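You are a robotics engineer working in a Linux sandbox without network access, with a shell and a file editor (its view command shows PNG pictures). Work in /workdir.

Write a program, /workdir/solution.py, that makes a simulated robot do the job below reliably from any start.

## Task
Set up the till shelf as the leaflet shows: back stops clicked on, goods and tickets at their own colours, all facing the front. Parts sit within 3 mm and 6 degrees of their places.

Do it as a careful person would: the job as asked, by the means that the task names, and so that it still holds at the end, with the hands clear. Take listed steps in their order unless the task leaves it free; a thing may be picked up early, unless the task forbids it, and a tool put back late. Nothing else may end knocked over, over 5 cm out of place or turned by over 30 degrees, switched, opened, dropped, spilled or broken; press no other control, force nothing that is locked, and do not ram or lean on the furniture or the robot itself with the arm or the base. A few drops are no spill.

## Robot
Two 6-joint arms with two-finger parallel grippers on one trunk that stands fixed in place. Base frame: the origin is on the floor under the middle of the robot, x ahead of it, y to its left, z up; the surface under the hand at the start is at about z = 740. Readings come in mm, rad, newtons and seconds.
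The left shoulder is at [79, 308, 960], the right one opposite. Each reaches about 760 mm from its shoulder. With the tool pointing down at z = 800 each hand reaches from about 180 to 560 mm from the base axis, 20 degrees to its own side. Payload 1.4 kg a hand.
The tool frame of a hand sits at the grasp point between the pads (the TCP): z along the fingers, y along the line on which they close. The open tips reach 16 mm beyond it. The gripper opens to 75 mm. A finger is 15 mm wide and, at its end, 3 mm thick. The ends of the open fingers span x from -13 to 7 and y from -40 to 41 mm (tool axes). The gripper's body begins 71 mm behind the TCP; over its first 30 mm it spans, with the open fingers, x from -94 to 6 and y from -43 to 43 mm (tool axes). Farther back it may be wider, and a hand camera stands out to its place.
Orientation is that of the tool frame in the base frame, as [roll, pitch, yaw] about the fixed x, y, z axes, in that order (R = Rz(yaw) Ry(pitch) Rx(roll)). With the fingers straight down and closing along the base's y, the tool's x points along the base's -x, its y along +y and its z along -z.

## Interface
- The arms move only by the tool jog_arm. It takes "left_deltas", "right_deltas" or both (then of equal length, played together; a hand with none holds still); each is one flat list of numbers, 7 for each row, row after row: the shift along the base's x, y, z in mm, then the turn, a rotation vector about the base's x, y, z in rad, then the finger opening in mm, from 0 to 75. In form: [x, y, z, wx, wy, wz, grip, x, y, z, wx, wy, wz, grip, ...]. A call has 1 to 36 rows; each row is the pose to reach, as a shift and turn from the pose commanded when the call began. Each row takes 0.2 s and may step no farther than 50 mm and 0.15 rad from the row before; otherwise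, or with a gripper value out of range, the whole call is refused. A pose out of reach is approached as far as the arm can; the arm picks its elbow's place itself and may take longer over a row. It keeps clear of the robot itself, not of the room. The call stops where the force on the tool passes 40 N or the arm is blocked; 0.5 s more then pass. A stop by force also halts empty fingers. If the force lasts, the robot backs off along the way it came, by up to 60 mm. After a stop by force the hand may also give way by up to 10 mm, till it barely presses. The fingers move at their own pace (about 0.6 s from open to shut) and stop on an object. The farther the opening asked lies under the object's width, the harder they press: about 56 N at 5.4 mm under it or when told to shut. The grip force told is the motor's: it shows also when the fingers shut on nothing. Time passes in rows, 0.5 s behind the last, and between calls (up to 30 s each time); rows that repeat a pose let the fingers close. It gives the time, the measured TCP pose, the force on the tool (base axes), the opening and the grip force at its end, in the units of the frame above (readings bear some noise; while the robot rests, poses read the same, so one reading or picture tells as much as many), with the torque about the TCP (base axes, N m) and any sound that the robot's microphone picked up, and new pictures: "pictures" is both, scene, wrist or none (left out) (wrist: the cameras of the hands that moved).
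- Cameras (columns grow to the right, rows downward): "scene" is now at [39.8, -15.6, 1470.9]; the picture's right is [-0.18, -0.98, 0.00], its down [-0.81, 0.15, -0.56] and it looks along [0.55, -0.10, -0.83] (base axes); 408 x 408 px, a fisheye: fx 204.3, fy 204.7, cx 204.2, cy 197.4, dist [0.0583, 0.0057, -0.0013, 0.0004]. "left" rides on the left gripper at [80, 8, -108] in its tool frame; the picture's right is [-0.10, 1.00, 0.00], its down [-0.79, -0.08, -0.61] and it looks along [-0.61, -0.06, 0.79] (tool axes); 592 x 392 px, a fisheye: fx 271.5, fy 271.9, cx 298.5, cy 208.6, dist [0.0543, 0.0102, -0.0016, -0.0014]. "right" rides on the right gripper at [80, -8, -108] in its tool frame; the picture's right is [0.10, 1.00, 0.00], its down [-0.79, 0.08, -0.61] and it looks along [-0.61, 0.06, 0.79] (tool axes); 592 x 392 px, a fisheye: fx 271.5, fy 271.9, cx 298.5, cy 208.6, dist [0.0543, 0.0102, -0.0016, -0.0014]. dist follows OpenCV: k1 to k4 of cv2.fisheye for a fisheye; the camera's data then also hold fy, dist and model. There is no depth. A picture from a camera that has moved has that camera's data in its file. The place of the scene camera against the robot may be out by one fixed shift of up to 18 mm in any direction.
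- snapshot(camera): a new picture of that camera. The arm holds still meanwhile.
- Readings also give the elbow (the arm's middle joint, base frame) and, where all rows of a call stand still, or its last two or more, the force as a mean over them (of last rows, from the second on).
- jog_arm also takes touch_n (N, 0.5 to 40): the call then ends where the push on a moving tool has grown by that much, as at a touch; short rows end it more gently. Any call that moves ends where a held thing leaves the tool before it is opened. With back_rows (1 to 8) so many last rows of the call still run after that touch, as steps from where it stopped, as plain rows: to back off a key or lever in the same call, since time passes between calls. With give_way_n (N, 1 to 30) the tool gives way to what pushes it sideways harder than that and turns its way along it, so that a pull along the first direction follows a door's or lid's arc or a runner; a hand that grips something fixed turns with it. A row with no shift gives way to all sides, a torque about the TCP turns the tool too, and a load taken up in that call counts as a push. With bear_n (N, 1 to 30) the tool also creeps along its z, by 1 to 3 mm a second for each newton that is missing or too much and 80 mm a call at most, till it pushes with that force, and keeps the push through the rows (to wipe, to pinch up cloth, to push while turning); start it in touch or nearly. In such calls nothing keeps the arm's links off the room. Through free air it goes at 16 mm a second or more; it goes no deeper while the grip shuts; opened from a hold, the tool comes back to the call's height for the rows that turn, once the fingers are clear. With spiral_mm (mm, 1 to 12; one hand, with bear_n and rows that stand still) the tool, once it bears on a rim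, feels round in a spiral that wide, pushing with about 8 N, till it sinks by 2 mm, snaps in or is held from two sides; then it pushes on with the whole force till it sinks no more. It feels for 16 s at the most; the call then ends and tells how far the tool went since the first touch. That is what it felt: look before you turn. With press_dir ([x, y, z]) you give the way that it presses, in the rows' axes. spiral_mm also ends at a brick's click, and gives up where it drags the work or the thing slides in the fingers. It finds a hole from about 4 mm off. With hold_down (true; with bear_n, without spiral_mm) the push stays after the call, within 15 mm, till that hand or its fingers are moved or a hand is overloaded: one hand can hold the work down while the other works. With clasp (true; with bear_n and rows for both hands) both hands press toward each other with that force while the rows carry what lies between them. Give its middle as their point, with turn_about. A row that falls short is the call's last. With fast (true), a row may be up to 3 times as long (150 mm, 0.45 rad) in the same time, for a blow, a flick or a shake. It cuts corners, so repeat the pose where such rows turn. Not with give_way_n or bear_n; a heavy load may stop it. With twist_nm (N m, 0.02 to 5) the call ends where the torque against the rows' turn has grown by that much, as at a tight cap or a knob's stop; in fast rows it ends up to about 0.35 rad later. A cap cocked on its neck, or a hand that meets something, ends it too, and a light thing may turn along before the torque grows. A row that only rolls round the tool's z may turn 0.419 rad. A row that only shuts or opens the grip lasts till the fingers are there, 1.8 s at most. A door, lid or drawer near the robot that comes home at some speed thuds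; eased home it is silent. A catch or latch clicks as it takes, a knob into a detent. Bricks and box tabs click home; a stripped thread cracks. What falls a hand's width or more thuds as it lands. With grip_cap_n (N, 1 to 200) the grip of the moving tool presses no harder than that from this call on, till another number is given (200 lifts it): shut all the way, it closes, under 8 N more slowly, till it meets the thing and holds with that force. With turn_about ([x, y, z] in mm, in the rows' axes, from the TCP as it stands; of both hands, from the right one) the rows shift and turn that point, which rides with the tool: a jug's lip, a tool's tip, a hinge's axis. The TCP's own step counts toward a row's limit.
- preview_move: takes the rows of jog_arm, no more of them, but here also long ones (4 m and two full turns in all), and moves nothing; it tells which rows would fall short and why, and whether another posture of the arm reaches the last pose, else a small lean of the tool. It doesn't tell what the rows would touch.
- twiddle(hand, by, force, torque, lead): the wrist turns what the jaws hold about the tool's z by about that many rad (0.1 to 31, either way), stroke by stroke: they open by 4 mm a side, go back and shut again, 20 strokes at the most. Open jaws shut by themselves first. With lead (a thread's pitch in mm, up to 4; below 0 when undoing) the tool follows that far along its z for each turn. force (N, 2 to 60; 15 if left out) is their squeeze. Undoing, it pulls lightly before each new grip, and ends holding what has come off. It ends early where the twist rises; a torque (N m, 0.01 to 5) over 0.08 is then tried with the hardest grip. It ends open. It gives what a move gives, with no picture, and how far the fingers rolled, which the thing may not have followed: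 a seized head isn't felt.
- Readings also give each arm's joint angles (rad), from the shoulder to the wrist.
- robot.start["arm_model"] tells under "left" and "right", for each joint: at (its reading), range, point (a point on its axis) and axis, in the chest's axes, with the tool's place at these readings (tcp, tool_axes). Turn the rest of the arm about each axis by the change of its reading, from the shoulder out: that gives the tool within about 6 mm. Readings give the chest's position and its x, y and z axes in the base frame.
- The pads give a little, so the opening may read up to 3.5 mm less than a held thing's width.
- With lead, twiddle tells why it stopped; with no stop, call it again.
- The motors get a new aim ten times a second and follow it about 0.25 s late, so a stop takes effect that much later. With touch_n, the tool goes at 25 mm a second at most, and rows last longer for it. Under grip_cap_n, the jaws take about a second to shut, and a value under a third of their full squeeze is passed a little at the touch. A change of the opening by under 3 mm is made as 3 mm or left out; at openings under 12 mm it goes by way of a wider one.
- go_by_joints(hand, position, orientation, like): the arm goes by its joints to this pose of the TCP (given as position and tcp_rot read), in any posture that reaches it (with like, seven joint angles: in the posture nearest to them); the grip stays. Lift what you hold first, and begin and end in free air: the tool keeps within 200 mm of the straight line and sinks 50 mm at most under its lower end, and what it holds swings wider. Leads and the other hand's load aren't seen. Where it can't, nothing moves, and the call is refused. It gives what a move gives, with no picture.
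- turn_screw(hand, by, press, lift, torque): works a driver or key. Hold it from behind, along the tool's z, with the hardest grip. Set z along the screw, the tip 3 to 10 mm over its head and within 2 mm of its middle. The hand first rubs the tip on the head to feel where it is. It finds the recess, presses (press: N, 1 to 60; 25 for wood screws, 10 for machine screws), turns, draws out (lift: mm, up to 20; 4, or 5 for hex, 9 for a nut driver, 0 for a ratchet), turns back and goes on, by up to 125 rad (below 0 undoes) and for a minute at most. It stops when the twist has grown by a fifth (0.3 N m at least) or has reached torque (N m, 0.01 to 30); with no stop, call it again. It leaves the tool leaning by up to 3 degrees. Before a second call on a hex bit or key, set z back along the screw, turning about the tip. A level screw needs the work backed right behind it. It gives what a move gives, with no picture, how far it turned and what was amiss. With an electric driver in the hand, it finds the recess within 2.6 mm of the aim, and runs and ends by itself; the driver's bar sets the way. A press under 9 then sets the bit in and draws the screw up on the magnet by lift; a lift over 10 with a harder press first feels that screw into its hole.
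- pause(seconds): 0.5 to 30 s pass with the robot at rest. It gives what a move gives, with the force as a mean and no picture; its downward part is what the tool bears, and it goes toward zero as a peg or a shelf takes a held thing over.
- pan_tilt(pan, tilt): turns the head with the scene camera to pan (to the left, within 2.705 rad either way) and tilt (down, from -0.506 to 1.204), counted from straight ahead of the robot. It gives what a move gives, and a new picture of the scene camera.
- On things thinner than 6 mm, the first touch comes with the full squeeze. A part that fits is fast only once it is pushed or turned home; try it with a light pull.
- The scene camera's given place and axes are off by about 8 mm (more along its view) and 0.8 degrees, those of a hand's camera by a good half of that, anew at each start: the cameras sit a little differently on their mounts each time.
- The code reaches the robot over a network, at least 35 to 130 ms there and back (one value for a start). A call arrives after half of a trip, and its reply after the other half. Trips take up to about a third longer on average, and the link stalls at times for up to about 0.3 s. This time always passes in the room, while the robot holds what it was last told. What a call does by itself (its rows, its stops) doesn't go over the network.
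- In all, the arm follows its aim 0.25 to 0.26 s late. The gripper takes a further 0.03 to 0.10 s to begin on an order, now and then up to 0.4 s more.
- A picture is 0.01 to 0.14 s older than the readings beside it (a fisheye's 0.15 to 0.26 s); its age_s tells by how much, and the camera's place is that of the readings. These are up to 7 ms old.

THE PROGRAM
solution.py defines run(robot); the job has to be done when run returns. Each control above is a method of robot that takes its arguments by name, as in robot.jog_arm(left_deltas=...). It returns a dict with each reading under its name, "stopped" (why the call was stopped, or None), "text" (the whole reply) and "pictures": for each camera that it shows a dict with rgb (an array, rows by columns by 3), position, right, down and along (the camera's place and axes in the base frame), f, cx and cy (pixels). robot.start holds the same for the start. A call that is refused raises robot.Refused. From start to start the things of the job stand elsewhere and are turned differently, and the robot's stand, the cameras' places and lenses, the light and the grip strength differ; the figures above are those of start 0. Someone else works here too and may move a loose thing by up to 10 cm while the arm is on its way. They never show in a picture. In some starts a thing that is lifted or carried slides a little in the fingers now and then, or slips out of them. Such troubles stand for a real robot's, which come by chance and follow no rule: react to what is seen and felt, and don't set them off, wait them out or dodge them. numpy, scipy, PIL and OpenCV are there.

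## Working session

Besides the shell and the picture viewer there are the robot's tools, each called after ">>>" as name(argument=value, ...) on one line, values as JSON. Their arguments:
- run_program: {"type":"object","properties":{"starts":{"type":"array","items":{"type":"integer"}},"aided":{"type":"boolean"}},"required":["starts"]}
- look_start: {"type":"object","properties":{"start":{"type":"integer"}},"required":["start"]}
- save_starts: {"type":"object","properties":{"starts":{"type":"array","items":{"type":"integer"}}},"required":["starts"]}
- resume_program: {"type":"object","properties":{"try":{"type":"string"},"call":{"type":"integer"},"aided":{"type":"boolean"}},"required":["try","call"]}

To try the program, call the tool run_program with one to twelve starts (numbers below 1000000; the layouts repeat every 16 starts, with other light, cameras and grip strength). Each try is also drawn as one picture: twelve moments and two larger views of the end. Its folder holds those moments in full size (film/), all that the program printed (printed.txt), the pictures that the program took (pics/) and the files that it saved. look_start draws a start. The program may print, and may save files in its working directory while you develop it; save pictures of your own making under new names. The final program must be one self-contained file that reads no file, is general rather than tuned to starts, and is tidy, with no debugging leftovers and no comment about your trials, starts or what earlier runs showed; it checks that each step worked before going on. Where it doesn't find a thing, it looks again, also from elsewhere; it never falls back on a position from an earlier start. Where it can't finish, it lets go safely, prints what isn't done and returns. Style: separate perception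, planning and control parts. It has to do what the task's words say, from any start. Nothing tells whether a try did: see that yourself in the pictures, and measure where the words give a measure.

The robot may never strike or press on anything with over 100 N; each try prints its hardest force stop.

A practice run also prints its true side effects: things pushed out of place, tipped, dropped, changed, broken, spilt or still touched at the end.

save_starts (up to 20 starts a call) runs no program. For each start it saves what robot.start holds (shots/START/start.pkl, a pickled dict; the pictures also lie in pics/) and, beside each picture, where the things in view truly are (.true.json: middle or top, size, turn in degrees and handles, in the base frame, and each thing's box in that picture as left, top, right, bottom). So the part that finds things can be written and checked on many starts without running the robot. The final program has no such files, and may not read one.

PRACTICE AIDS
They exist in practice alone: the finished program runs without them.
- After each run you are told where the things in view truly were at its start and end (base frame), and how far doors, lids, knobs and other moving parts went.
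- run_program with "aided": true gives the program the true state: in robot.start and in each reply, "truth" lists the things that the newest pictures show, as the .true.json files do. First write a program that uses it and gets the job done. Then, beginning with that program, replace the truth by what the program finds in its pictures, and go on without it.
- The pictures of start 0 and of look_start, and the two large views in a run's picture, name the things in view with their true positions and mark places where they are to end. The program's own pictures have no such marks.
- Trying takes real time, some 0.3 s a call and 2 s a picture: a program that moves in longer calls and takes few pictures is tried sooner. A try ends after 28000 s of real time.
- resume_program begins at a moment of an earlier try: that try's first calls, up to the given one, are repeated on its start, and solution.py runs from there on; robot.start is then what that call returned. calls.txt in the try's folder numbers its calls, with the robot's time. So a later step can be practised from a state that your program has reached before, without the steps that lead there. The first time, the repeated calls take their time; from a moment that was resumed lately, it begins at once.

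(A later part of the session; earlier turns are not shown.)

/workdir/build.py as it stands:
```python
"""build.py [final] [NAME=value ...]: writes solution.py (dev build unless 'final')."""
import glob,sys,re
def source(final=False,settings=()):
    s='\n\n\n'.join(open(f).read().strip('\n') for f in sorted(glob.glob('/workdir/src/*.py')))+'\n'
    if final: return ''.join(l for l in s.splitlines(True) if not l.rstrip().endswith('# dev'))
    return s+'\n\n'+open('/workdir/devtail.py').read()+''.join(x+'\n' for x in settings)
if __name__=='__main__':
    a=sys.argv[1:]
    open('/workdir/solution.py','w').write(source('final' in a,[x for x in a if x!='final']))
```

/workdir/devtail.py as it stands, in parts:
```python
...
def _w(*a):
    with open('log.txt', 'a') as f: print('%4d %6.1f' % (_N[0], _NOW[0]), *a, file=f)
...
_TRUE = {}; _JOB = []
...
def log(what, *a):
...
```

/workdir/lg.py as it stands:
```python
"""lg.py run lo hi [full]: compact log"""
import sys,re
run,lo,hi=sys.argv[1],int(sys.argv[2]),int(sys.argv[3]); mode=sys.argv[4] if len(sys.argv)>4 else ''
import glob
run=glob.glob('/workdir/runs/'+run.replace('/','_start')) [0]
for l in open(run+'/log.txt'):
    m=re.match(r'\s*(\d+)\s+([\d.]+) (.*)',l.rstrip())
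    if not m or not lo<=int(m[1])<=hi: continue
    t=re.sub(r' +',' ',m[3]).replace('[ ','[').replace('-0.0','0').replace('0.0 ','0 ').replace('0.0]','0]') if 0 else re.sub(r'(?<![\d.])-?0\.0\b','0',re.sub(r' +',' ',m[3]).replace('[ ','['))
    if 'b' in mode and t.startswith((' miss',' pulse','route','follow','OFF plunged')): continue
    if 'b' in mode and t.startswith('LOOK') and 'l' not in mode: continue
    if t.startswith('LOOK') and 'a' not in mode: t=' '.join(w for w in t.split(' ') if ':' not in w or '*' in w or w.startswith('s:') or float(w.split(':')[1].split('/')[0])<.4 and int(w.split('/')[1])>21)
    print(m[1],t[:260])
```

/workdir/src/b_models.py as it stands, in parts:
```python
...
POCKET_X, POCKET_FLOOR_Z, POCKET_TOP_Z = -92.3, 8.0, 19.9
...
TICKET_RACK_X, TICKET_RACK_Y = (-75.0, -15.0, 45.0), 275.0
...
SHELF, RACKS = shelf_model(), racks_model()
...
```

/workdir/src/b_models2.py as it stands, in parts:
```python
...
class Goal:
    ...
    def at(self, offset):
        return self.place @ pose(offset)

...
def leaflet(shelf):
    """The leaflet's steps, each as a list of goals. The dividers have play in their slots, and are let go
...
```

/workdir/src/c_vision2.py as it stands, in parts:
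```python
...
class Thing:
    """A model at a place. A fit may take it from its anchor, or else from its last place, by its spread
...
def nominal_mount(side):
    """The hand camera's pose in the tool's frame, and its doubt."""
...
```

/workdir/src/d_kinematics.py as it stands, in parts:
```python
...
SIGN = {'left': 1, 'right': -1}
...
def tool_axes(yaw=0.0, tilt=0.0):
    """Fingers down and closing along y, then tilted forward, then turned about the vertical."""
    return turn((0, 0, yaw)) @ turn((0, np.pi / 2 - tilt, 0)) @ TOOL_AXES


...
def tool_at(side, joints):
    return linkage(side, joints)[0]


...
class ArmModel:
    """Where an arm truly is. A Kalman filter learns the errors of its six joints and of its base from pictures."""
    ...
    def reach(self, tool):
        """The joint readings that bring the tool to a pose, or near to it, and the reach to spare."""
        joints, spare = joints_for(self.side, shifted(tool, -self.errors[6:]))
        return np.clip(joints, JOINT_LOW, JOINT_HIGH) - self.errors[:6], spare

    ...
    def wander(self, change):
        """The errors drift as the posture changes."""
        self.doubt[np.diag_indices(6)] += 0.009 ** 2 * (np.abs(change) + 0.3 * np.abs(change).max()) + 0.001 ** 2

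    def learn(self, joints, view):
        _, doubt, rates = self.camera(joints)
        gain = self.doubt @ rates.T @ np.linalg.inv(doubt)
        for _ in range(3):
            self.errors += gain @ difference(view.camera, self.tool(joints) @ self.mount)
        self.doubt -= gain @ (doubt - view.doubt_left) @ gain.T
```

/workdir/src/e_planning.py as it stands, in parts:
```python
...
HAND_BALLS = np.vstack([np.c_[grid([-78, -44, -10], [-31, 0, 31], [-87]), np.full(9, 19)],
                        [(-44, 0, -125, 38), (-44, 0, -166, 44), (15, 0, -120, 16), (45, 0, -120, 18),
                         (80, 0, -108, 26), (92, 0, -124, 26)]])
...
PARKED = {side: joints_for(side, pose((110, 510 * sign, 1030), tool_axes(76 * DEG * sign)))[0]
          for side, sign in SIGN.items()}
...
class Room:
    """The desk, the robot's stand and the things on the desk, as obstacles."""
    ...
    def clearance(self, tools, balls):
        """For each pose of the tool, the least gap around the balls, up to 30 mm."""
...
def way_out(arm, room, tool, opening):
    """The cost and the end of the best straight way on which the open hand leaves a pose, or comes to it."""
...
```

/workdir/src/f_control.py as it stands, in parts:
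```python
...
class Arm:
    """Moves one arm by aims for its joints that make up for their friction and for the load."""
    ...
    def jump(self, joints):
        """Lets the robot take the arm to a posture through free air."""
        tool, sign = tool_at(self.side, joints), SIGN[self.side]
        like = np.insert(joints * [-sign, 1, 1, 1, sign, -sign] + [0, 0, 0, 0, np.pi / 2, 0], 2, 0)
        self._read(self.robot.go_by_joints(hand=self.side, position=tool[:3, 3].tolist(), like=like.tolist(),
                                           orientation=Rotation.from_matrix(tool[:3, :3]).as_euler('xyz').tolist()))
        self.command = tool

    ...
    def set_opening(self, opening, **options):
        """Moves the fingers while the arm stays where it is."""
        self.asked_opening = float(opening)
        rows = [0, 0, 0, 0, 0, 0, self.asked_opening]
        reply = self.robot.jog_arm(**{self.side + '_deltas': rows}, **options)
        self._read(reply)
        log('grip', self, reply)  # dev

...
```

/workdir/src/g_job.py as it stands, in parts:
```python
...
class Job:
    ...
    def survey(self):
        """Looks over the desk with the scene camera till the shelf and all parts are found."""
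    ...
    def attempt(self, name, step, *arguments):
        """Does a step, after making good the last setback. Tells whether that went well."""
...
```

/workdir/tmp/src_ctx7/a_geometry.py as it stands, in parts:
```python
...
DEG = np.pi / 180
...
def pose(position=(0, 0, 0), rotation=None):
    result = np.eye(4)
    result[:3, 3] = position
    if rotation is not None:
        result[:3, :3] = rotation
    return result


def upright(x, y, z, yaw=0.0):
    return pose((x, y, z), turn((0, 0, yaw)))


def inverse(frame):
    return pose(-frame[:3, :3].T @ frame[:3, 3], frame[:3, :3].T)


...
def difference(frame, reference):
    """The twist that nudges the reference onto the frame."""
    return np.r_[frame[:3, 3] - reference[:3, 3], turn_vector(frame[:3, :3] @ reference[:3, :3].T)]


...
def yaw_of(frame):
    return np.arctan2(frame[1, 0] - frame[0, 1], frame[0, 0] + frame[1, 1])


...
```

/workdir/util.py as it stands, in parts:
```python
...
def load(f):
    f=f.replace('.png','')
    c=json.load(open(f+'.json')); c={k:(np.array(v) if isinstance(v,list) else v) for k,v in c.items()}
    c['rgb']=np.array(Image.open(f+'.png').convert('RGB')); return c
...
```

>>> run_program(starts=[32,1,37], aided=true)

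```text
start 32: the program ran to its end; ended at 520 s after 428 calls; force stops 0; side effects: ts ticket1 is still touched; picture: runs/025_start32/film.png
truly, at the start (base frame, mm): shelf divider middle [540.0, 153.0, 775.0], turned -90.0 degrees; shelf divider middle [540.0, 107.0, 775.0], turned -90.0 degrees; bubble mix bottle middle [539.0, -269.0, 801.0], turned -85.0 degrees; bubble mix bottle middle [639.0, -370.0, 801.0], turned -102.0 degrees; pink price ticket middle [585.0, 225.0, 769.0], turned -90.0 degrees; cotton bud box middle [637.0, -256.0, 799.0], turned -115.0 degrees; cotton bud box middle [435.0, -390.0, 799.0], turned -98.0 degrees; blue price ticket middle [465.0, 225.0, 769.0], turned -90.0 degrees; hand gel bottle middle [465.0, -243.0, 803.0], turned -109.0 degrees; hand gel bottle middle [540.0, -378.0, 803.0], turned -106.0 degrees; green price ticket middle [525.0, 225.0, 769.0], turned -90.0 degrees; back stop middle [443.0, 295.0, 774.0], turned -82.0 degrees; back stop middle [540.0, 312.0, 774.0], turned -81.0 degrees; back stop middle [727.0, 272.0, 774.0], turned -95.0 degrees; till shelf middle [534.0, -50.0, 774.0], turned -90.0 degrees
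truly, at the end (base frame, mm): shelf divider middle [540.0, 153.0, 775.0], turned -90.0 degrees; shelf divider middle [540.0, 107.0, 775.0], turned -90.0 degrees; bubble mix bottle middle [539.0, -269.0, 801.0], turned -85.0 degrees; bubble mix bottle middle [639.0, -370.0, 801.0], turned -102.0 degrees; pink price ticket middle [447.0, 27.0, 769.0], turned -91.0 degrees; cotton bud box middle [637.0, -256.0, 799.0], turned -115.0 degrees; cotton bud box middle [435.0, -390.0, 799.0], turned -98.0 degrees; blue price ticket middle [439.0, -41.0, 795.0], turned -90.0 degrees; hand gel bottle middle [465.0, -243.0, 803.0], turned -109.0 degrees; hand gel bottle middle [540.0, -378.0, 803.0], turned -106.0 degrees; green price ticket middle [446.0, -120.0, 769.0], turned -90.0 degrees; back stop middle [540.0, 312.0, 774.0], turned -81.0 degrees; back stop middle [727.0, 272.0, 774.0], turned -95.0 degrees; till shelf middle [535.0, -50.0, 774.0], turned -90.0 degrees; leaflet middle [843.0, -94.0, 873.0], turned -77.0 degrees
green ticket: the green ticket has not stayed in its place
green ticket: the green ticket has not stayed in its place
pink ticket: the fingers missed the pink ticket
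pink ticket: the fingers missed the pink ticket
green ticket: the green ticket has not stayed in its place
in call
    if _NOW[0] > LIMIT or time.time() - _T0 > 4200: raise RuntimeError('dev limit')
                                                    ^^^^^^^^^^^^^^^^^^^^^^^^^^^^^^^
RuntimeError: dev limit

wall 1005 s, sim 520 s, calls 428

start 1: the program ran to its end; ended at 315 s after 242 calls; force stops 0; side effects: none; picture: runs/025_start1/film.png
truly, at the start (base frame, mm): shelf divider middle [540.0, 103.0, 775.0], turned -90.0 degrees; shelf divider middle [540.0, 57.0, 775.0], turned -90.0 degrees; bubble mix bottle middle [561.0, -310.0, 801.0], turned -85.0 degrees; bubble mix bottle middle [690.0, -368.0, 801.0], turned -86.0 degrees; pink price ticket middle [585.0, 175.0, 769.0], turned -90.0 degrees; cotton bud box middle [716.0, -191.0, 799.0], turned -89.0 degrees; cotton bud box middle [440.0, -405.0, 799.0], turned -59.0 degrees; blue price ticket middle [465.0, 175.0, 769.0], turned -90.0 degrees; hand gel bottle middle [404.0, -278.0, 803.0], turned -114.0 degrees; hand gel bottle middle [536.0, -414.0, 803.0], turned -83.0 degrees; green price ticket middle [525.0, 175.0, 769.0], turned -90.0 degrees; back stop middle [363.0, 213.0, 774.0], turned -60.0 degrees; back stop middle [516.0, 283.0, 774.0], turned -106.0 degrees; back stop middle [689.0, 176.0, 774.0], turned -105.0 degrees; till shelf middle [534.0, -100.0, 774.0], turned -90.0 degrees
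truly, at the end (base frame, mm): shelf divider middle [540.0, 103.0, 775.0], turned -90.0 degrees; shelf divider middle [540.0, 57.0, 775.0], turned -90.0 degrees; bubble mix bottle middle [561.0, -310.0, 801.0], turned -85.0 degrees; bubble mix bottle middle [690.0, -368.0, 801.0], turned -86.0 degrees; pink price ticket middle [446.0, -24.0, 769.0], turned -90.0 degrees; cotton bud box middle [716.0, -191.0, 799.0], turned -89.0 degrees; cotton bud box middle [440.0, -405.0, 799.0], turned -59.0 degrees; blue price ticket middle [447.0, -94.0, 769.0], turned -90.0 degrees; hand gel bottle middle [404.0, -278.0, 803.0], turned -114.0 degrees; hand gel bottle middle [536.0, -414.0, 803.0], turned -83.0 degrees; green price ticket middle [525.0, 175.0, 769.0], turned -90.0 degrees; back stop middle [363.0, 213.0, 774.0], turned -60.0 degrees; back stop middle [516.0, 283.0, 774.0], turned -106.0 degrees; back stop middle [689.0, 176.0, 774.0], turned -105.0 degrees; till shelf middle [534.0, -100.0, 774.0], turned -90.0 degrees
green ticket: the green ticket cannot be brought there
green ticket: the green ticket cannot be brought there
green ticket: the green ticket cannot be brought there
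pink ticket: the fingers missed the pink ticket
green ticket: the green ticket cannot be brought there
green ticket: the green ticket cannot be brought there
wall 635 s, sim 315 s, calls 242

start 37: the program ran to its end; ended at 398 s after 324 calls; force stops 0; side effects: none; picture: runs/025_start37/film.png
truly, at the start (base frame, mm): shelf divider middle [490.0, 503.0, 775.0], turned -90.0 degrees; shelf divider middle [490.0, 457.0, 775.0], turned -90.0 degrees; bubble mix bottle middle [490.0, 143.0, 801.0], turned -100.0 degrees; bubble mix bottle middle [667.0, -4.0, 801.0], turned -93.0 degrees; pink price ticket middle [535.0, 575.0, 769.0], turned -90.0 degrees; cotton bud box middle [655.0, 231.0, 799.0], turned -66.0 degrees; cotton bud box middle [481.0, 22.0, 799.0], turned -69.0 degrees; blue price ticket middle [415.0, 575.0, 769.0], turned -90.0 degrees; hand gel bottle middle [305.0, 195.0, 803.0], turned -64.0 degrees; hand gel bottle middle [401.0, 116.0, 803.0], turned -103.0 degrees; green price ticket middle [475.0, 575.0, 769.0], turned -90.0 degrees; back stop middle [332.0, 690.0, 774.0], turned -115.0 degrees; back stop middle [605.0, 558.0, 774.0], turned -56.0 degrees; back stop middle [647.0, 643.0, 774.0], turned -59.0 degrees; till shelf middle [484.0, 300.0, 774.0], turned -90.0 degrees
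truly, at the end (base frame, mm): shelf divider middle [490.0, 503.0, 775.0], turned -90.0 degrees; shelf divider middle [490.0, 457.0, 775.0], turned -90.0 degrees; bubble mix bottle middle [490.0, 143.0, 801.0], turned -100.0 degrees; bubble mix bottle middle [667.0, -4.0, 801.0], turned -93.0 degrees; pink price ticket middle [397.0, 377.0, 769.0], turned -90.0 degrees; cotton bud box middle [655.0, 231.0, 799.0], turned -66.0 degrees; cotton bud box middle [481.0, 22.0, 799.0], turned -69.0 degrees; blue price ticket middle [398.0, 307.0, 769.0], turned -90.0 degrees; hand gel bottle middle [305.0, 195.0, 803.0], turned -64.0 degrees; hand gel bottle middle [401.0, 116.0, 803.0], turned -103.0 degrees; green price ticket middle [396.0, 230.0, 769.0], turned -90.0 degrees; back stop middle [605.0, 558.0, 774.0], turned -56.0 degrees; back stop middle [647.0, 643.0, 774.0], turned -59.0 degrees; till shelf middle [485.0, 300.0, 774.0], turned -90.0 degrees; leaflet middle [824.0, 280.0, 873.0], turned -89.0 degrees
green ticket: the green ticket cannot be brought there
green ticket: the green ticket cannot be brought there
wall 786 s, sim 398 s, calls 324
```

```bash
cd /workdir && for s in 32 1 37; do echo == $s; grep -E "RETRY|SETBACK|!!|SOUGHT|OFF (left|again|peek|seated)|grip 6" runs/025_start$s/log.txt | sed -E 's/ +/ /g; s/\[ /[/g; s/ticket//; s/yaw [-0-9/]+ //; s/OFF //; s/ N 0.. None//' | cut -d' ' -f2,4- | awk '/grip/{printf "%s | ", $3; next}{print}' | cut -c1-130; done
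```

```text
== 32
29 seated blue  [0.1 0.2 0.7] [-0.5 0.4 -0.0] T err [-0.1 0.4 -0.3] tilt 1/1
66.0 | 31 peek blue  [0.0 0.1 0.0] [0.0 0.4 -0.0] T err [-0.2 0.0 -0.0] tilt 0/0
33 left blue  [-0.0 0.1 0.0] [0.0 1.2 -0.1] T err [0.1 0.1 -0.0] tilt 1/0
48 seated green  [-0.3 0.5 1.9] [0.7 1.2 0.3] T err [-0.2 0.4 -0.2] tilt 1/1
66.0 | 50 peek green  [0.0 0.2 0.0] [0.0 3.2 0.0] T err [-0.2 0.3 -0.1] tilt 3/4
52 left green  [-0.0 0.4 0.0] [-0.0 3.3 -0.0] T err [-0.2 0.5 -0.1] tilt 3/3
54 again green  [0.1 0.0 0.0] [0.1 4.9 -0.2] T err [0.5 0.1 -0.1] tilt 5/3
54 SETBACK the green  has not stayed in its place
71 seated pink  [-0.9 0.4 2.2] [0.4 0.0 -0.1] T err [-1.3 0.1 0.2] tilt 0/0
66.0 | 73 peek pink  [-0.1 0.4 -0.0] [0.0 -1.2 -0.1] T err [0.1 0.3 -0.1] tilt 1/0
75 left pink  [-0.1 0.3 -0.0] [0.0 -0.6 -0.2] T err [0.3 0.2 -0.1] tilt 1/0
89 seated blue  [-0.5 -0.1 2.2] [0.2 0.1 -0.0] T err [-0.8 -0.2 0.1] tilt 0/0
60.0 | 91 peek blue  [-0.0 -0.4 -0.0] [0.1 2.3 0.0] T err [-0.5 0.6 -0.1] tilt 2/4
93 left blue  [-0.1 -0.3 -0.0] [0.1 2.9 -0.1] T err [-0.3 0.7 -0.1] tilt 3/4
108 seated green  [0.0 0.7 0.2] [0.4 -0.5 0.1] T err [0.5 0.6 0.2] tilt 1/0
60.0 | 110 peek green  [0.0 0.3 0.0] [-0.0 2.9 0.1] T err [-0.3 0.4 -0.1] tilt 3/5
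112 left green  [-0.0 0.4 0.0] [0.0 3.8 -0.1] T err [-0.0 0.5 -0.1] tilt 4/5
114 again green  [0.1 -0.0 0.0] [0.1 5.3 -0.0] T err [0.7 0.1 -0.1] tilt 5/5
114 SETBACK the green  has not stayed in its place
64.0 | 120 SETBACK the fingers missed the pink 
135 seated blue  [-0.1 0.2 1.8] [0.2 0.2 -0.2] T err [-0.4 0.2 -0.2] tilt 0/1
66.0 | 137 peek blue  [-0.0 -0.2 -0.0] [0.0 2.0 0.0] T err [-0.6 -0.2 -0.1] tilt 2/3
139 left blue  [-0.0 -0.1 0.0] [0.0 2.5 -0.0] T err [-0.5 -0.1 -0.1] tilt 2/3
156 seated green  [0.3 0.4 1.6] [0.8 -0.3 -0.4] T err [-0.1 0.2 -0.5] tilt 1/1
66.0 | 158 peek green  [-0.0 0.2 -0.0] [-0.0 -1.1 0.1] T err [0.2 0.4 -0.1] tilt 1/0
160 left green  [-0.1 0.4 0.0] [-0.1 -0.3 -0.0] T err [0.5 0.5 -0.0] tilt 0/0
64.0 | 166 SETBACK the fingers missed the pink 
183 seated blue  [0.2 0.2 2.0] [0.2 -0.1 -0.1] T err [-0.2 0.1 -0.1] tilt 0/1
60.0 | 185 peek blue  [-0.0 -0.0 -0.0] [-0.0 0.5 0.1] T err [-1.2 -0.0 -0.1] tilt 0/2
187 left blue  [-0.0 0.1 0.0] [-0.0 1.7 -0.0] T err [-0.8 0.1 -0.1] tilt 2/2
203 seated green  [0.3 0.2 -0.0] [0.0 -0.1 -0.1] T err [-0.1 0.3 -0.1] tilt 0/0
60.0 | 205 peek green  [0.0 0.2 -0.0] [0.0 1.1 0.0] T err [0.1 0.3 -0.1] tilt 1/1
207 left green  [-0.0 0.4 -0.0] [-0.1 -3.5 -0.1] T err [0.4 0.5 -0.1] tilt 3/5
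209 SOUGHT green  [3.8 -4.5 -8.2] [-0.3 1.3 -0.6] support 0.87 -> 0.89
209 again green  [3.6 -4.4 -8.2] [-0.4 0.7 -0.8] T err [5.5 -4.2 -8.3] tilt 1/5
209 SETBACK the green  has not stayed in its place
364 RETRY the pink  does not go in
417 seated pink  [-0.8 -0.1 5.4] [1.3 -0.6 -0.1] T err [-0.4 0.3 -0.7] tilt 1/2
60.0 | 419 peek pink  [-0.1 -0.1 -0.0] [0.0 -3.6 -0.1] T err [0.3 -0.2 -0.1] tilt 4/4
421 left pink  [-0.1 -0.0 -0.0] [0.0 -2.7 -0.2] T err [0.6 -0.2 -0.1] tilt 3/4
== 1
20 seated blue  [-0.6 0.3 1.6] [0.7 1.3 -0.1] T err [0.5 0.1 -0.4] tilt 2/1
66.0 | 22 peek blue  [-0.1 -0.2 -0.0] [-0.0 -0.6 0.1] T err [0.3 -0.1 -0.1] tilt 1/0
24 left blue  [-0.1 -0.1 0.0] [0.1 0.1 -0.1] T err [0.6 -0.2 -0.0] tilt 0/0
24 SETBACK the green  cannot be brought there
55 seated pink  [-0.7 -0.1 0.1] [0.3 0.1 0.1] T err [-0.0 0.7 0.1] tilt 0/1
66.0 | 57 peek pink  [-0.1 -0.3 0.0] [0.1 -0.3 -0.1] T err [-0.5 -0.4 -0.0] tilt 0/0
59 left pink  [-0.1 -0.3 -0.0] [0.1 -0.2 -0.3] T err [-0.6 -0.4 -0.1] tilt 0/0
78 seated blue  [-0.2 -0.3 0.3] [0.4 -0.1 -0.1] T err [-0.5 0.5 0.2] tilt 0/1
60.0 | 80 peek blue  [-0.0 -0.3 -0.0] [0.0 0.2 0.0] T err [-0.3 0.7 -0.1] tilt 0/0
82 left blue  [-0.0 -0.3 0.0] [0.0 1.0 -0.1] T err [-0.0 0.7 -0.0] tilt 1/0
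82 SETBACK the green  cannot be brought there
100 seated pink  [-1.2 0.6 1.5] [1.0 1.3 0.1] T err [-1.1 0.2 0.5] tilt 2/1
60.0 | 102 peek pink  [-0.1 0.1 0.0] [0.0 3.4 -0.1] T err [-0.2 0.0 -0.1] tilt 3/5
104 left pink  [-0.1 0.1 -0.0] [0.0 3.2 -0.2] T err [-0.2 -0.0 -0.1] tilt 3/5
106 again pink  [-0.0 0.1 -0.0] [-0.0 -0.2 0.0] T err [-1.4 0.0 -0.1] tilt 0/5
120 seated blue  [-0.8 0.3 0.8] [0.7 0.2 0.1] T err [-0.0 0.1 -0.3] tilt 1/1
66.0 | 122 peek blue  [-0.1 0.2 -0.0] [0.0 -2.6 -0.0] T err [-0.4 0.2 -0.1] tilt 3/2
124 left blue  [-0.1 0.2 -0.0] [0.0 -2.1 -0.1] T err [-0.2 0.2 -0.1] tilt 2/2
124 SETBACK the green  cannot be brought there
64.0 | 130 SETBACK the fingers missed the pink 
145 seated blue  [-1.1 0.1 1.7] [-0.3 1.0 0.3] T err [-0.1 0.3 -0.3] tilt 1/1
60.0 | 147 peek blue  [-0.1 -0.3 -0.0] [-0.0 -1.0 0.1] T err [0.2 0.7 -0.1] tilt 1/0
149 left blue  [-0.1 -0.1 -0.0] [0.0 -0.5 -0.1] T err [0.4 0.9 -0.1] tilt 1/0
149 SETBACK the green  cannot be brought there
151 SOUGHT pink  [1.8 1.2 3.0] [-3.5 0.2 4.9] support 0.26 -> 0.68
153 SOUGHT pink  [-1.8 -1.2 0.9] [-2.7 0.6 0.6] support 0.44 -> 0.88
161 SOUGHT pink  [0.3 0.5 -0.2] [1.2 -0.7 -1.2] support 0.52 -> 0.69
185 SOUGHT pink  [0.7 0.1 -0.3] [0.4 0.1 -0.8] support 0.85 -> 0.95
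196 seated pink  [-0.8 0.4 3.4] [-0.0 -0.1 0.9] T err [-0.2 0.3 -0.6] tilt 0/3
60.0 | 198 peek pink  [-0.1 0.1 -0.0] [0.0 -3.2 -0.1] T err [-0.6 -0.0 -0.1] tilt 3/3
200 left pink  [-0.1 0.1 -0.0] [-0.0 -2.9 0.1] T err [-0.5 0.0 -0.1] tilt 3/3
215 seated blue  [-0.8 -0.4 0.1] [0.4 -0.3 -0.2] T err [-0.2 0.5 0.0] tilt 0/1
66.0 | 217 peek blue  [-0.1 -0.4 -0.0] [0.1 -1.0 -0.0] T err [0.2 0.6 -0.1] tilt 1/0
219 left blue  [-0.1 -0.2 0.0] [0.0 0.1 -0.1] T err [0.6 0.7 -0.0] tilt 0/0
219 SETBACK the green  cannot be brought there
236 seated pink  [-0.1 0.1 0.0] [0.1 0.2 0.1] T err [-0.4 1.0 -0.0] tilt 0/1
66.0 | 238 peek pink  [-0.0 0.1 -0.0] [0.0 -5.0 -0.0] T err [-0.2 1.0 -0.1] tilt 5/6
240 left pink  [-0.1 0.1 -0.0] [0.1 -5.2 -0.1] T err [-0.4 0.9 -0.2] tilt 5/6
242 again pink  [-0.1 -0.0 -0.0] [0.0 -1.5 0.0] T err [1.1 0.9 -0.1] tilt 1/6
== 37
26 seated blue  [-0.1 -0.2 1.2] [-0.1 0.1 0.0] T err [-0.4 -0.2 0.1] tilt 0/0
66.0 | 28 peek blue  [-0.0 -0.3 0.0] [0.1 0.6 -0.1] T err [-0.1 0.6 -0.0] tilt 1/0
30 left blue  [-0.0 -0.2 0.0] [0.0 0.7 -0.1] T err [-0.1 0.8 -0.0] tilt 1/0
51 seated green  [-0.0 -0.3 5.7] [0.0 -0.0 -0.1] T err [-0.4 0.8 -0.4] tilt 0/1
66.0 | 53 peek green  [-0.0 -0.1 0.0] [-0.1 0.5 0.1] T err [-0.2 0.1 -0.0] tilt 0/1
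55 left green  [-0.1 0.0 -0.0] [-0.1 0.1 0.2] T err [-0.4 0.1 -0.1] tilt 0/0
71 seated pink  [-0.1 -0.0 1.6] [0.1 0.6 -0.1] T err [-0.2 -0.2 -0.4] tilt 1/0
66.0 | 73 peek pink  [-0.0 -0.1 -0.0] [0.0 -0.6 0.0] T err [-0.6 -0.2 -0.1] tilt 1/0
75 left pink  [-0.1 -0.2 -0.0] [0.0 0.0 -0.0] T err [-0.4 -0.3 -0.1] tilt 0/0
90 seated blue  [0.0 0.2 1.1] [0.2 0.1 0.1] T err [-0.3 0.1 0.0] tilt 0/1
60.0 | 92 peek blue  [-0.1 0.1 -0.0] [-0.1 -3.6 -0.1] T err [-0.8 0.1 -0.1] tilt 4/4
94 left blue  [-0.1 0.1 0.0] [-0.0 -3.4 -0.2] T err [-0.7 0.1 -0.1] tilt 3/4
96 again blue  [-0.0 0.0 0.0] [-0.0 -1.1 -0.1] T err [0.2 0.0 -0.1] tilt 1/4
112 seated green  [-0.4 -0.3 0.7] [0.1 -0.1 -0.1] T err [0.2 0.7 -0.4] tilt 0/0
60.0 | 114 peek green  [-0.0 -0.3 0.0] [-0.0 -0.2 0.0] T err [-0.5 -0.2 -0.0] tilt 0/0
116 left green  [-0.1 -0.3 0.0] [0.0 -0.4 0.0] T err [-0.5 0.8 -0.0] tilt 0/0
132 seated pink  [-0.2 0.1 0.1] [0.0 0.2 -0.1] T err [-0.4 0.0 0.1] tilt 0/0
60.0 | 134 peek pink  [-0.0 0.1 -0.0] [0.0 -4.9 -0.1] T err [-0.2 -0.1 -0.1] tilt 5/5
136 left pink  [-0.1 -0.0 -0.0] [-0.0 -4.1 -0.0] T err [0.1 -0.1 -0.1] tilt 4/5
138 again pink  [-0.0 -0.2 -0.0] [-0.0 -2.7 0.1] T err [0.7 -0.3 -0.1] tilt 3/5
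152 seated blue  [-0.7 0.4 1.1] [-0.1 0.4 0.1] T err [-0.9 0.5 0.0] tilt 0/1
66.0 | 154 peek blue  [-0.0 0.2 -0.0] [-0.0 -2.3 0.0] T err [-0.2 0.2 -0.1] tilt 2/2
156 left blue  [-0.1 0.1 -0.0] [-0.0 -1.8 -0.0] T err [-0.1 0.1 -0.1] tilt 2/2
170 seated green  [0.4 0.0 0.0] [-0.4 -0.2 -0.0] T err [-0.1 0.3 -0.0] tilt 0/0
66.0 | 172 peek green  [-0.0 0.2 -0.0] [-0.0 -4.0 -0.0] T err [0.2 0.3 -0.1] tilt 4/5
174 left green  [-0.0 0.2 -0.0] [-0.1 -4.7 -0.2] T err [-0.1 0.3 -0.1] tilt 5/6
176 again green  [-0.0 0.1 -0.0] [-0.0 -2.1 -0.1] T err [0.9 0.2 -0.1] tilt 2/6
190 seated pink  [-0.1 0.2 0.9] [0.1 0.1 0.1] T err [-0.4 0.1 -0.1] tilt 0/1
66.0 | 192 peek pink  [-0.1 0.0 -0.0] [0.0 -4.1 -0.0] T err [-0.9 -0.1 -0.1] tilt 4/5
194 left pink  [-0.1 0.0 -0.0] [-0.0 -3.8 -0.1] T err [-0.8 -0.1 -0.1] tilt 4/5
196 again pink  [-0.0 -0.2 -0.0] [0.0 -2.2 -0.0] T err [-0.2 -0.3 -0.1] tilt 2/5
212 seated blue  [-0.2 0.0 1.4] [-0.3 -0.2 0.0] T err [-0.6 0.1 0.3] tilt 0/1
60.0 | 214 peek blue  [-0.0 -0.3 -0.0] [0.1 -0.0 0.0] T err [-0.4 0.6 -0.1] tilt 0/0
216 left blue  [-0.0 -0.3 0.0] [0.1 0.1 -0.1] T err [-0.4 0.7 -0.0] tilt 0/0
216 SETBACK the green  cannot be brought there
257 seated pink  [-0.4 0.6 1.7] [0.2 0.2 0.1] T err [0.3 0.4 -0.4] tilt 0/1
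60.0 | 259 peek pink  [-0.1 -0.1 -0.0] [0.1 -0.9 0.0] T err [0.3 -0.2 -0.1] tilt 1/0
261 left pink  [-0.1 -0.1 -0.0] [0.0 -0.3 -0.1] T err [0.4 -0.3 -0.1] tilt 0/0
275 seated blue  [0.1 0.4 0.4] [-0.2 -0.1 0.0] T err [0.7 0.5 0.3] tilt 0/0
66.0 | 277 peek blue  [-0.0 0.3 -0.0] [-0.0 -0.4 -0.0] T err [0.4 0.3 -0.1] tilt 0/0
279 left blue  [-0.0 0.3 0.0] [-0.1 0.3 -0.0] T err [0.7 0.3 -0.0] tilt 0/0
279 SETBACK the green  cannot be brought there
320 seated pink  [-0.5 0.4 1.0] [-0.2 0.2 0.1] T err [0.2 0.4 -0.1] tilt 0/0
66.0 | 322 peek pink  [-0.1 0.3 -0.0] [0.0 -2.3 -0.2] T err [0.7 0.1 -0.1] tilt 2/2
324 left pink  [-0.1 0.2 -0.0] [-0.0 -2.0 -0.1] T err [0.8 0.1 -0.1] tilt 2/2
```

```bash
cd /workdir && python - <<'E'
import pickle
for s in (32,1,37):
    L=pickle.load(open(f'runs/025_start{s}/log.pkl','rb'))
    T=[e for e in L if e[0]=='truth' and e[2]]
    for name in ('green price ticket','blue price ticket','pink price ticket'):
        out=[]; last=None
        for _,n,tr in T:
            for t in tr:
                if t['name']==name and t['centre'][0]<452 and abs(t['centre'][1]-(300 if s==37 else -50))<130:
                    r=('^' if t['centre'][2]>769 else str(t['tilt'])+('f' if t['centre'][0]<(398 if s==37 else 448) else ''))
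                    if r!=last: out.append(r if r=='^' else '%s@%d'%(r,n))
                    last=r
        print(s,name[:5],' '.join(out))
E
cat > tmp/t20.py <<'E'
import sys; sys.path.insert(0,'/workdir')
from dev import *
for sy,sx in ((-100,534),(-50,534),(300,484)):
    sh=upright(sx+6,sy,740); steps=leaflet(sh)
    for g in steps[-1]:
      for side in SIGN:
        a=ArmModel(side,nominal_mount(side)[0]); k=g.kind; out=[]
        for tilt in (25,32,38,43,48,53,58,65):
            grasp=pose(k.hold,tool_axes(0,tilt*DEG))@pose(-k.pad)
            sp=[a.reach(t)[1] for t in (g.place@grasp,g.at(g.hover)@grasp)]; rk=[a.reach(sh@pose((x,275,8))@grasp)[1] for x in TICKET_RACK_X]
            out.append('%d:%.0f|%s'%(tilt,min(sp),'/'.join('%.0f'%v for v in rk)))
        if side=='left' or sy==-100: print(sy,g.name[:5],side[0],' '.join(out), np.round(a.reach(g.place@pose(k.hold,tool_axes(0,48*DEG))@pose(-k.pad))[0],2).tolist())
E
python tmp/t20.py
```

```text
32 green ^ 4@50 3@52 2@65 4@67 ^ 0f@108 5@110 6@125 7@143 ^ 0f@158 ^ 0@203 1@205 5f@207 6f@224 7f@247 6f@347 7f@360 6f@367 7f@374 6f@411 7f@413 6f@421
32 blue  ^ 0@31 ^ 4@91 5@101 6@125 ^ 3@137 4@143 5@164 6@169 ^ 2@185 0@195
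32 pink  ^ 0f@73 0@83 ^ 4f@203 ^ 4f@419
1 green 
1 blue  ^ 0f@22 ^ 1@78 0@80 ^ 2f@122 3f@133 ^ 0f@147 ^ 1f@215 0f@217
1 pink  ^ 1f@55 0@57 ^ 5@102 ^ 3f@198 ^ 1@236 6f@238
37 green ^ 1@53 0@55 ^ 0@114 ^ 0@170 5f@172 6f@174 7f@186 6f@188 7f@232 6f@257 7f@295 6f@320
37 blue  ^ 0@28 ^ 4f@92 5f@116 6f@124 7f@128 6f@130 ^ 2f@154 3f@174 0@188 ^ 0@214 ^ 0@275
37 pink  ^ 0@73 ^ 0@132 5f@134 6f@150 ^ 5f@192 ^ 0@259 ^ 2f@322
-100 blue  l 25:16|161/106/49 32:37|175/135/79 38:54|152/160/103 43:68|134/180/123 48:81|117/168/141 53:93|103/152/158 58:104|90/137/166 65:108|54/84/116 [-0.95, 0.91, 1.45, 0.2, 0.65, -0.75]
-100 blue  r 25:141|-59/-95/-135 32:168|-40/-74/-113 38:175|-24/-57/-94 43:158|-11/-43/-79 48:141|1/-30/-65 53:127|12/-17/-52 58:113|23/-6/-39 65:93|36/9/-24 [0.63, 0.53, 2.23, -0.35, -0.46, 0.46]
-100 green l 25:-45|161/106/49 32:-26|175/135/79 38:-11|152/160/103 43:1|134/180/123 48:13|117/168/141 53:24|103/152/158 58:34|90/137/166 65:48|54/84/116 [-1.03, 1.21, 0.85, 0.56, 0.69, -0.84]
-100 green r 25:175|-59/-95/-135 32:161|-40/-74/-113 38:138|-24/-57/-94 43:120|-11/-43/-79 48:103|1/-30/-65 53:87|12/-17/-52 58:73|23/-6/-39 65:48|36/9/-24 [0.43, 0.44, 2.42, -0.52, -0.32, 0.3]
-100 pink  l 25:68|161/106/49 32:91|175/135/79 38:110|152/160/103 43:125|134/180/123 48:139|117/168/141 53:152|103/152/158 58:139|90/137/166 65:121|54/84/116 [-0.85, 0.74, 1.81, -0.03, 0.59, -0.65]
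-100 pink  r 25:99|-59/-95/-135 32:124|-40/-74/-113 38:144|-24/-57/-94 43:160|-11/-43/-79 48:175|1/-30/-65 53:162|12/-17/-52 58:150|23/-6/-39 65:133|36/9/-24 [0.78, 0.65, 2.0, -0.17, -0.55, 0.58]
-50 blue  l 25:54|175/117/59 32:76|161/148/90 38:94|137/173/115 43:109|119/173/135 48:123|102/155/154 53:136|87/139/171 58:135|75/124/155 65:117|34/71/105 [-0.88, 0.78, 1.72, 0.03, 0.61, -0.68]
-50 green l 25:-5|175/117/59 32:15|161/148/90 38:32|137/173/115 43:45|119/173/135 48:57|102/155/154 53:69|87/139/171 58:80|75/124/155 65:94|34/71/105 [-0.98, 1.0, 1.28, 0.31, 0.67, -0.78]
-50 pink  l 25:102|175/117/59 32:126|161/148/90 38:147|137/173/115 43:163|119/173/135 48:175|102/155/154 53:163|87/139/171 58:151|75/124/155 65:134|34/71/105 [-0.77, 0.64, 2.01, -0.18, 0.54, -0.58]
300 blue  l 25:121|124/80/32 32:94|148/105/58 38:71|167/126/80 43:53|183/142/97 48:35|169/158/114 53:19|156/171/129 58:5|143/160/142 65:-39|125/141/156 [0.03, 0.28, 2.76, -0.74, -0.02, 0.02]
300 green l 25:129|124/80/32 32:102|148/105/58 38:80|167/126/80 43:62|183/142/97 48:45|169/158/114 53:29|156/171/129 58:15|143/160/142 65:-18|125/141/156 [-0.29, 0.3, 2.72, -0.69, 0.22, -0.2]
300 pink  l 25:130|124/80/32 32:103|148/105/58 38:81|167/126/80 43:64|183/142/97 48:47|169/158/114 53:31|156/171/129 58:17|143/160/142 65:-14|125/141/156 [0.32, 0.3, 2.71, -0.68, -0.24, 0.22]
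```

```bash
cd /workdir && python lg.py 025/1 0 25 bl | cut -c1-220 | head -12; cat > tmp/t21.py <<'E'
import sys; sys.path.insert(0,'/workdir')
from dev import *
L=pickle.load(open('runs/025_start1/log.pkl','rb'))
e=[e for e in L if e[0]=='look' and e[1]==24][0]
joints,mount,cam=e[3],e[5],e[8]
tool=cam@inverse(mount); print('true tool - nominal', difference(tool,tool_at('left',joints))[:3], difference(tool,tool_at('left',joints))[3:]/DEG)
for n,p,sp,r in e[11]: print(n,p[:3,3].round(1),round(yaw_of(p)/DEG,1))
sh=e[11][0][1]; g=leaflet(sh)[-1][1]; k=g.kind
for dx,dy in ((0,0),(-10,10),(-15,15)):
  a=ArmModel('left',mount); a.errors[6:8]=dx,dy
  things=[Thing('shelf',SHELF,sh),Thing('racks',RACKS,sh)]+[Thing('t',k.model,sh@pose((x,275,8))) for x in (-15,45)]+[Thing('t',k.model,sh@pose((POCKET_X,7,8)))]
  for tilt in (38,43,48,53,58,63):
    grasp=pose(k.hold,tool_axes(0,tilt*DEG))@pose(-k.pad)
    print(dx,dy,tilt,'spare %.0f'%min(a.reach(t)[1] for t in (g.place@grasp,g.at(g.hover)@grasp)),'take %.1f'%way_out(a,Room(things,a),things[2].place@grasp,64)[0],'leave %.1f'%way_out(a,Room(things,a),g.place@grasp,66)[0], Room(things,a).clearance([things[2].place@grasp,g.place@grasp],HAND_BALLS).round(1))
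E
python tmp/t21.py
```

```text
5 survey [544.9 -91.2] -0.3 [('divider', 546, 66), ('divider', 546, 112), ('blue ticket', 471, 184), ('green ticket', 531, 184), ('pink ticket', 591, 184), ('green bottle', 542, -408), ('green bottle', 410, -270), ('pink
5 PLAN blue ticket [471.0 184.0 748.0] yaw -0 -> blue ticket [453.0 -84.0] left tilt 38 yaw 0 cost 19.7
7 LOOK l tool [1.3 4.8 -0.3] [-1.5 0.2 4.6] s:0.77/445 bb:0.39/34
7 PLAN blue ticket [471.0 184.0 748.0] yaw -0 -> blue ticket [453.0 -84.0] left tilt 38 yaw 0 cost 19.7
9 LOOK l tool [4.2 0.4 3.7] [-1.0 -0.6 -0.2] s:0.59/247 bt*:0.71/102 col 0.82 T err [-1.0 -0.6 -0.1] yaw -0/0 tilt 0/0
9 PLAN blue ticket [470.0 184.0 748.0] yaw -0 -> blue ticket [453.0 -84.0] left tilt 38 yaw 0 cost 19.7
11 LOOK l tool [0.5 0.7 0.4] [-0.1 0.1 0.2] s:0.62/144 bt*:0.92/120 col 0.80 T err [-0.8 -0.6 -0.1] yaw 0/0 tilt 0/0
12 grip 0 -> 47.3 N 31.2 None
15 LOOK l tool [-5.1 1.8 -5.0] [0.4 -0.2 -0.4] grip [-0.2 0.2 0.6] [0 0.4 0] s:0.63/351 bt*:1.00/132 col 0.92 T err [-0.3 0.5 -0.5] yaw -1/-1 tilt 1/0
17 LOOK l tool [0.4 0.4 -0.1] [0 -0.1 0] grip [0.1 0 0.1] [0.1 -0.4 -0.1] s:0.67/424 bt*:0.99/144 col 0.91 T err [0.3 0 -0.2] yaw -0/0 tilt 0/0
17 OFF lined blue ticket [0.8 -2.1 17.8] [-0.1 -0.3 -0.2] T err [0.3 0 -0.2] yaw -0/0 tilt 0/0
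19 LOOK l tool [0.8 0 0] [-0.1 0 0.1] grip [-0.5 0 0] [0 1.1 0] s:0.78/444 bt*:0.96/96 col 0.87 T err [0.5 0.1 -0.4] yaw -0/0 tilt 1/1
true tool - nominal [ 1.9  6.8 -1.4] [-3.6 -0.5  3.7]
shelf [544.9 -91.2 740.0] -0.3
racks [544.9 -91.2 740.0] -0.3
divider [545.5  65.8 748.0] -0.3
divider [545.5 111.7 747.9] -0.2
blue ticket [452.6 -83.9 748.0] -0.4
green ticket [531.4 183.9 748.0] -0.3
pink ticket [591.9 183.5 748.3] -0.3
green bottle [ 539.4 -406.3  740.0] 3.8
green bottle [ 408.8 -269.4  740.0] -24.6
pink bottle [ 565.6 -301.5  740.0] 3.9
pink bottle [ 692.7 -360.7  740.0] 1.3
blue box [ 448.0 -396.8  740.0] 45.0
blue box [ 706.6 -187.8  740.0] -24.4
back stop [696.6 184.1 740.0] 14.4
back stop [520.7 291.9 740.0] -16.6
hand [417.4 -84.2 841.0] 1.1
0 0 38 spare -5 take 0.9 leave 16.6 [30.0 30.0]
0 0 43 spare 8 take 0.9 leave 15.6 [30.0 30.0]
0 0 48 spare 20 take 1.0 leave 15.6 [29.5 29.5]
0 0 53 spare 31 take 1.8 leave 15.6 [16.4 16.4]
0 0 58 spare 42 take 17.7 leave 17.7 [1.6 1.6]
0 0 63 spare 52 take inf leave inf [-13.2 -13.2]
-10 10 38 spare -18 take 0.9 leave inf [30.0 30.0]
-10 10 43 spare -6 take 0.9 leave 15.6 [30.0 30.0]
-10 10 48 spare 6 take 1.0 leave 15.6 [29.5 29.5]
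-10 10 53 spare 18 take 1.8 leave 15.6 [16.4 16.4]
-10 10 58 spare 29 take 17.7 leave 17.7 [1.6 1.6]
-10 10 63 spare 39 take inf leave inf [-13.2 -13.2]
-15 15 38 spare -25 take 0.9 leave inf [30.0 30.0]
-15 15 43 spare -13 take 0.9 leave 16.6 [30.0 30.0]
-15 15 48 spare -0 take 1.0 leave 15.6 [29.5 29.5]
-15 15 53 spare 11 take 1.8 leave 15.6 [16.4 16.4]
-15 15 58 spare 22 take 17.7 leave 17.7 [1.6 1.6]
-15 15 63 spare 32 take inf leave inf [-13.2 -13.2]
```

```bash
cd /workdir && cat > tmp/t22.py <<'E'
import sys; sys.path.insert(0,'/workdir')
from dev import *
import types
L=pickle.load(open('runs/025_start1/log.pkl','rb'))
a=None; q=PARKED['left']
for e in L:
    if e[1]>24: break
    if e[0] in('send','look') and e[2]=='left':
        j=e[4] if e[0]=='send' else e[3]
        if a is None: a=ArmModel('left',[x for x in L if x[0]=='look'][0][5])
        a.wander(j-q); q=j
        if e[0]=='look': a.learn(j,types.SimpleNamespace(camera=e[8],doubt_left=e[9])); last=e; print(e[1],(a.errors[:6]*1000).round(),a.errors[6:].round(1))
e=last; sh=e[11][0][1]; g=leaflet(sh)[-1][1]; k=g.kind
things=[Thing('shelf',SHELF,sh),Thing('racks',RACKS,sh)]+[Thing('t',k.model,sh@pose((x,275,8))) for x in (-15,45)]+[Thing('t',k.model,sh@pose((POCKET_X,7,8)))]
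for tilt in (38,43,48,53,58,63):
    grasp=pose(k.hold,tool_axes(0,tilt*DEG))@pose(-k.pad)
    print(tilt,'spare %.0f'%min(a.reach(t)[1] for t in (g.place@grasp,g.at(g.hover)@grasp)),'take %.1f'%way_out(a,Room(things,a),things[2].place@grasp,64)[0],'leave %.1f'%way_out(a,Room(things,a),g.place@grasp,66)[0], Room(things,a).clearance([things[2].place@grasp,g.place@grasp],HAND_BALLS).round(1))
print(k.tilts/DEG)
E
python tmp/t22.py
```

```text
7 [ 28.0  -1.0  -2.0 -11.0  -7.0 -55.0] [-7.4 -1.1 -1.6]
9 [ 16.0  -3.0   2.0 -27.0 -12.0 -69.0] [-3.7  5.7  1.1]
11 [ 18.0  -9.0   3.0 -19.0 -13.0 -71.0] [-2.7  5.8  0.1]
15 [ -3.0  -0.0  18.0 -34.0  -0.0 -82.0] [ 0.7 12.3  2.6]
17 [ -3.0   1.0  18.0 -35.0   1.0 -81.0] [ 0.8 12.5  2.8]
19 [ -1.0   1.0  17.0 -36.0  -1.0 -82.0] [ 0.8 12.4  2.6]
20 [ -1.0   1.0  17.0 -36.0  -1.0 -81.0] [ 0.8 12.4  2.6]
22 [ -1.0   1.0  17.0 -36.0  -2.0 -81.0] [ 0.8 12.4  2.6]
24 [ -0.0   0.0  18.0 -34.0  -1.0 -82.0] [ 0.9 12.4  2.4]
38 spare -15 take 0.9 leave inf [30.0 30.0]
43 spare -2 take 0.9 leave 15.6 [30.0 30.0]
48 spare 9 take 1.0 leave 15.6 [29.5 29.5]
53 spare 20 take 1.8 leave 15.6 [16.4 16.4]
58 spare 31 take 17.7 leave 17.7 [1.6 1.6]
63 spare 41 take inf leave inf [-13.2 -13.2]
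[38.0 43.0 48.0 53.0]
```

```bash
cd /workdir && cat > exp14.py <<'E'
LIMIT = 480
_V = [0]
def _tt(tag):
    t = [t for t in _TRUE['all'] if t['name'] == 'blue price ticket']
    return '%s %s' % (tag, ('%d(%d,%d)' % (t[0]['tilt'], t[0]['centre'][0], t[0]['centre'][2])) if t else '?')
def _let_go(self, opening):
    v = _V[0] % 3; _V[0] += 1; out = [_tt('held')]
    self.load, self.weight = None, 0.0
    self.set_opening(0, grip_cap_n=(1, 1, 4)[v]); out.append(_tt('relaxed %.1f' % self.opening))
    self.robot.pause(seconds=0.5); out.append(_tt('later'))
    if v == 1:
        self.set_opening(51); out.append(_tt('ajar %.1f' % self.opening))
    self.set_opening(opening); out.append(_tt('open %.1f' % self.opening))
    self.robot.pause(seconds=1.0); out.append(_tt('later'))
    _w('REL', 'ABC'[v], *out)
Arm.let_go = _let_go
def _run(robot):
    job = Job(robot)
    for arm in job.arms.values():
        arm.jump(PARKED[arm.side]); arm.parked = True
    job.survey()
    goal = job.steps[-1][0]; goal.seat = goal.at((0, 0, -0.5))
    for r in range(25):
        goal.done = False
        job.attempt(goal.name, job.carry, goal)
        if _NOW[0] > 430: break
E
python build.py "$(cat exp14.py)" && python -c "import solution"
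```

```text
(no output)
```

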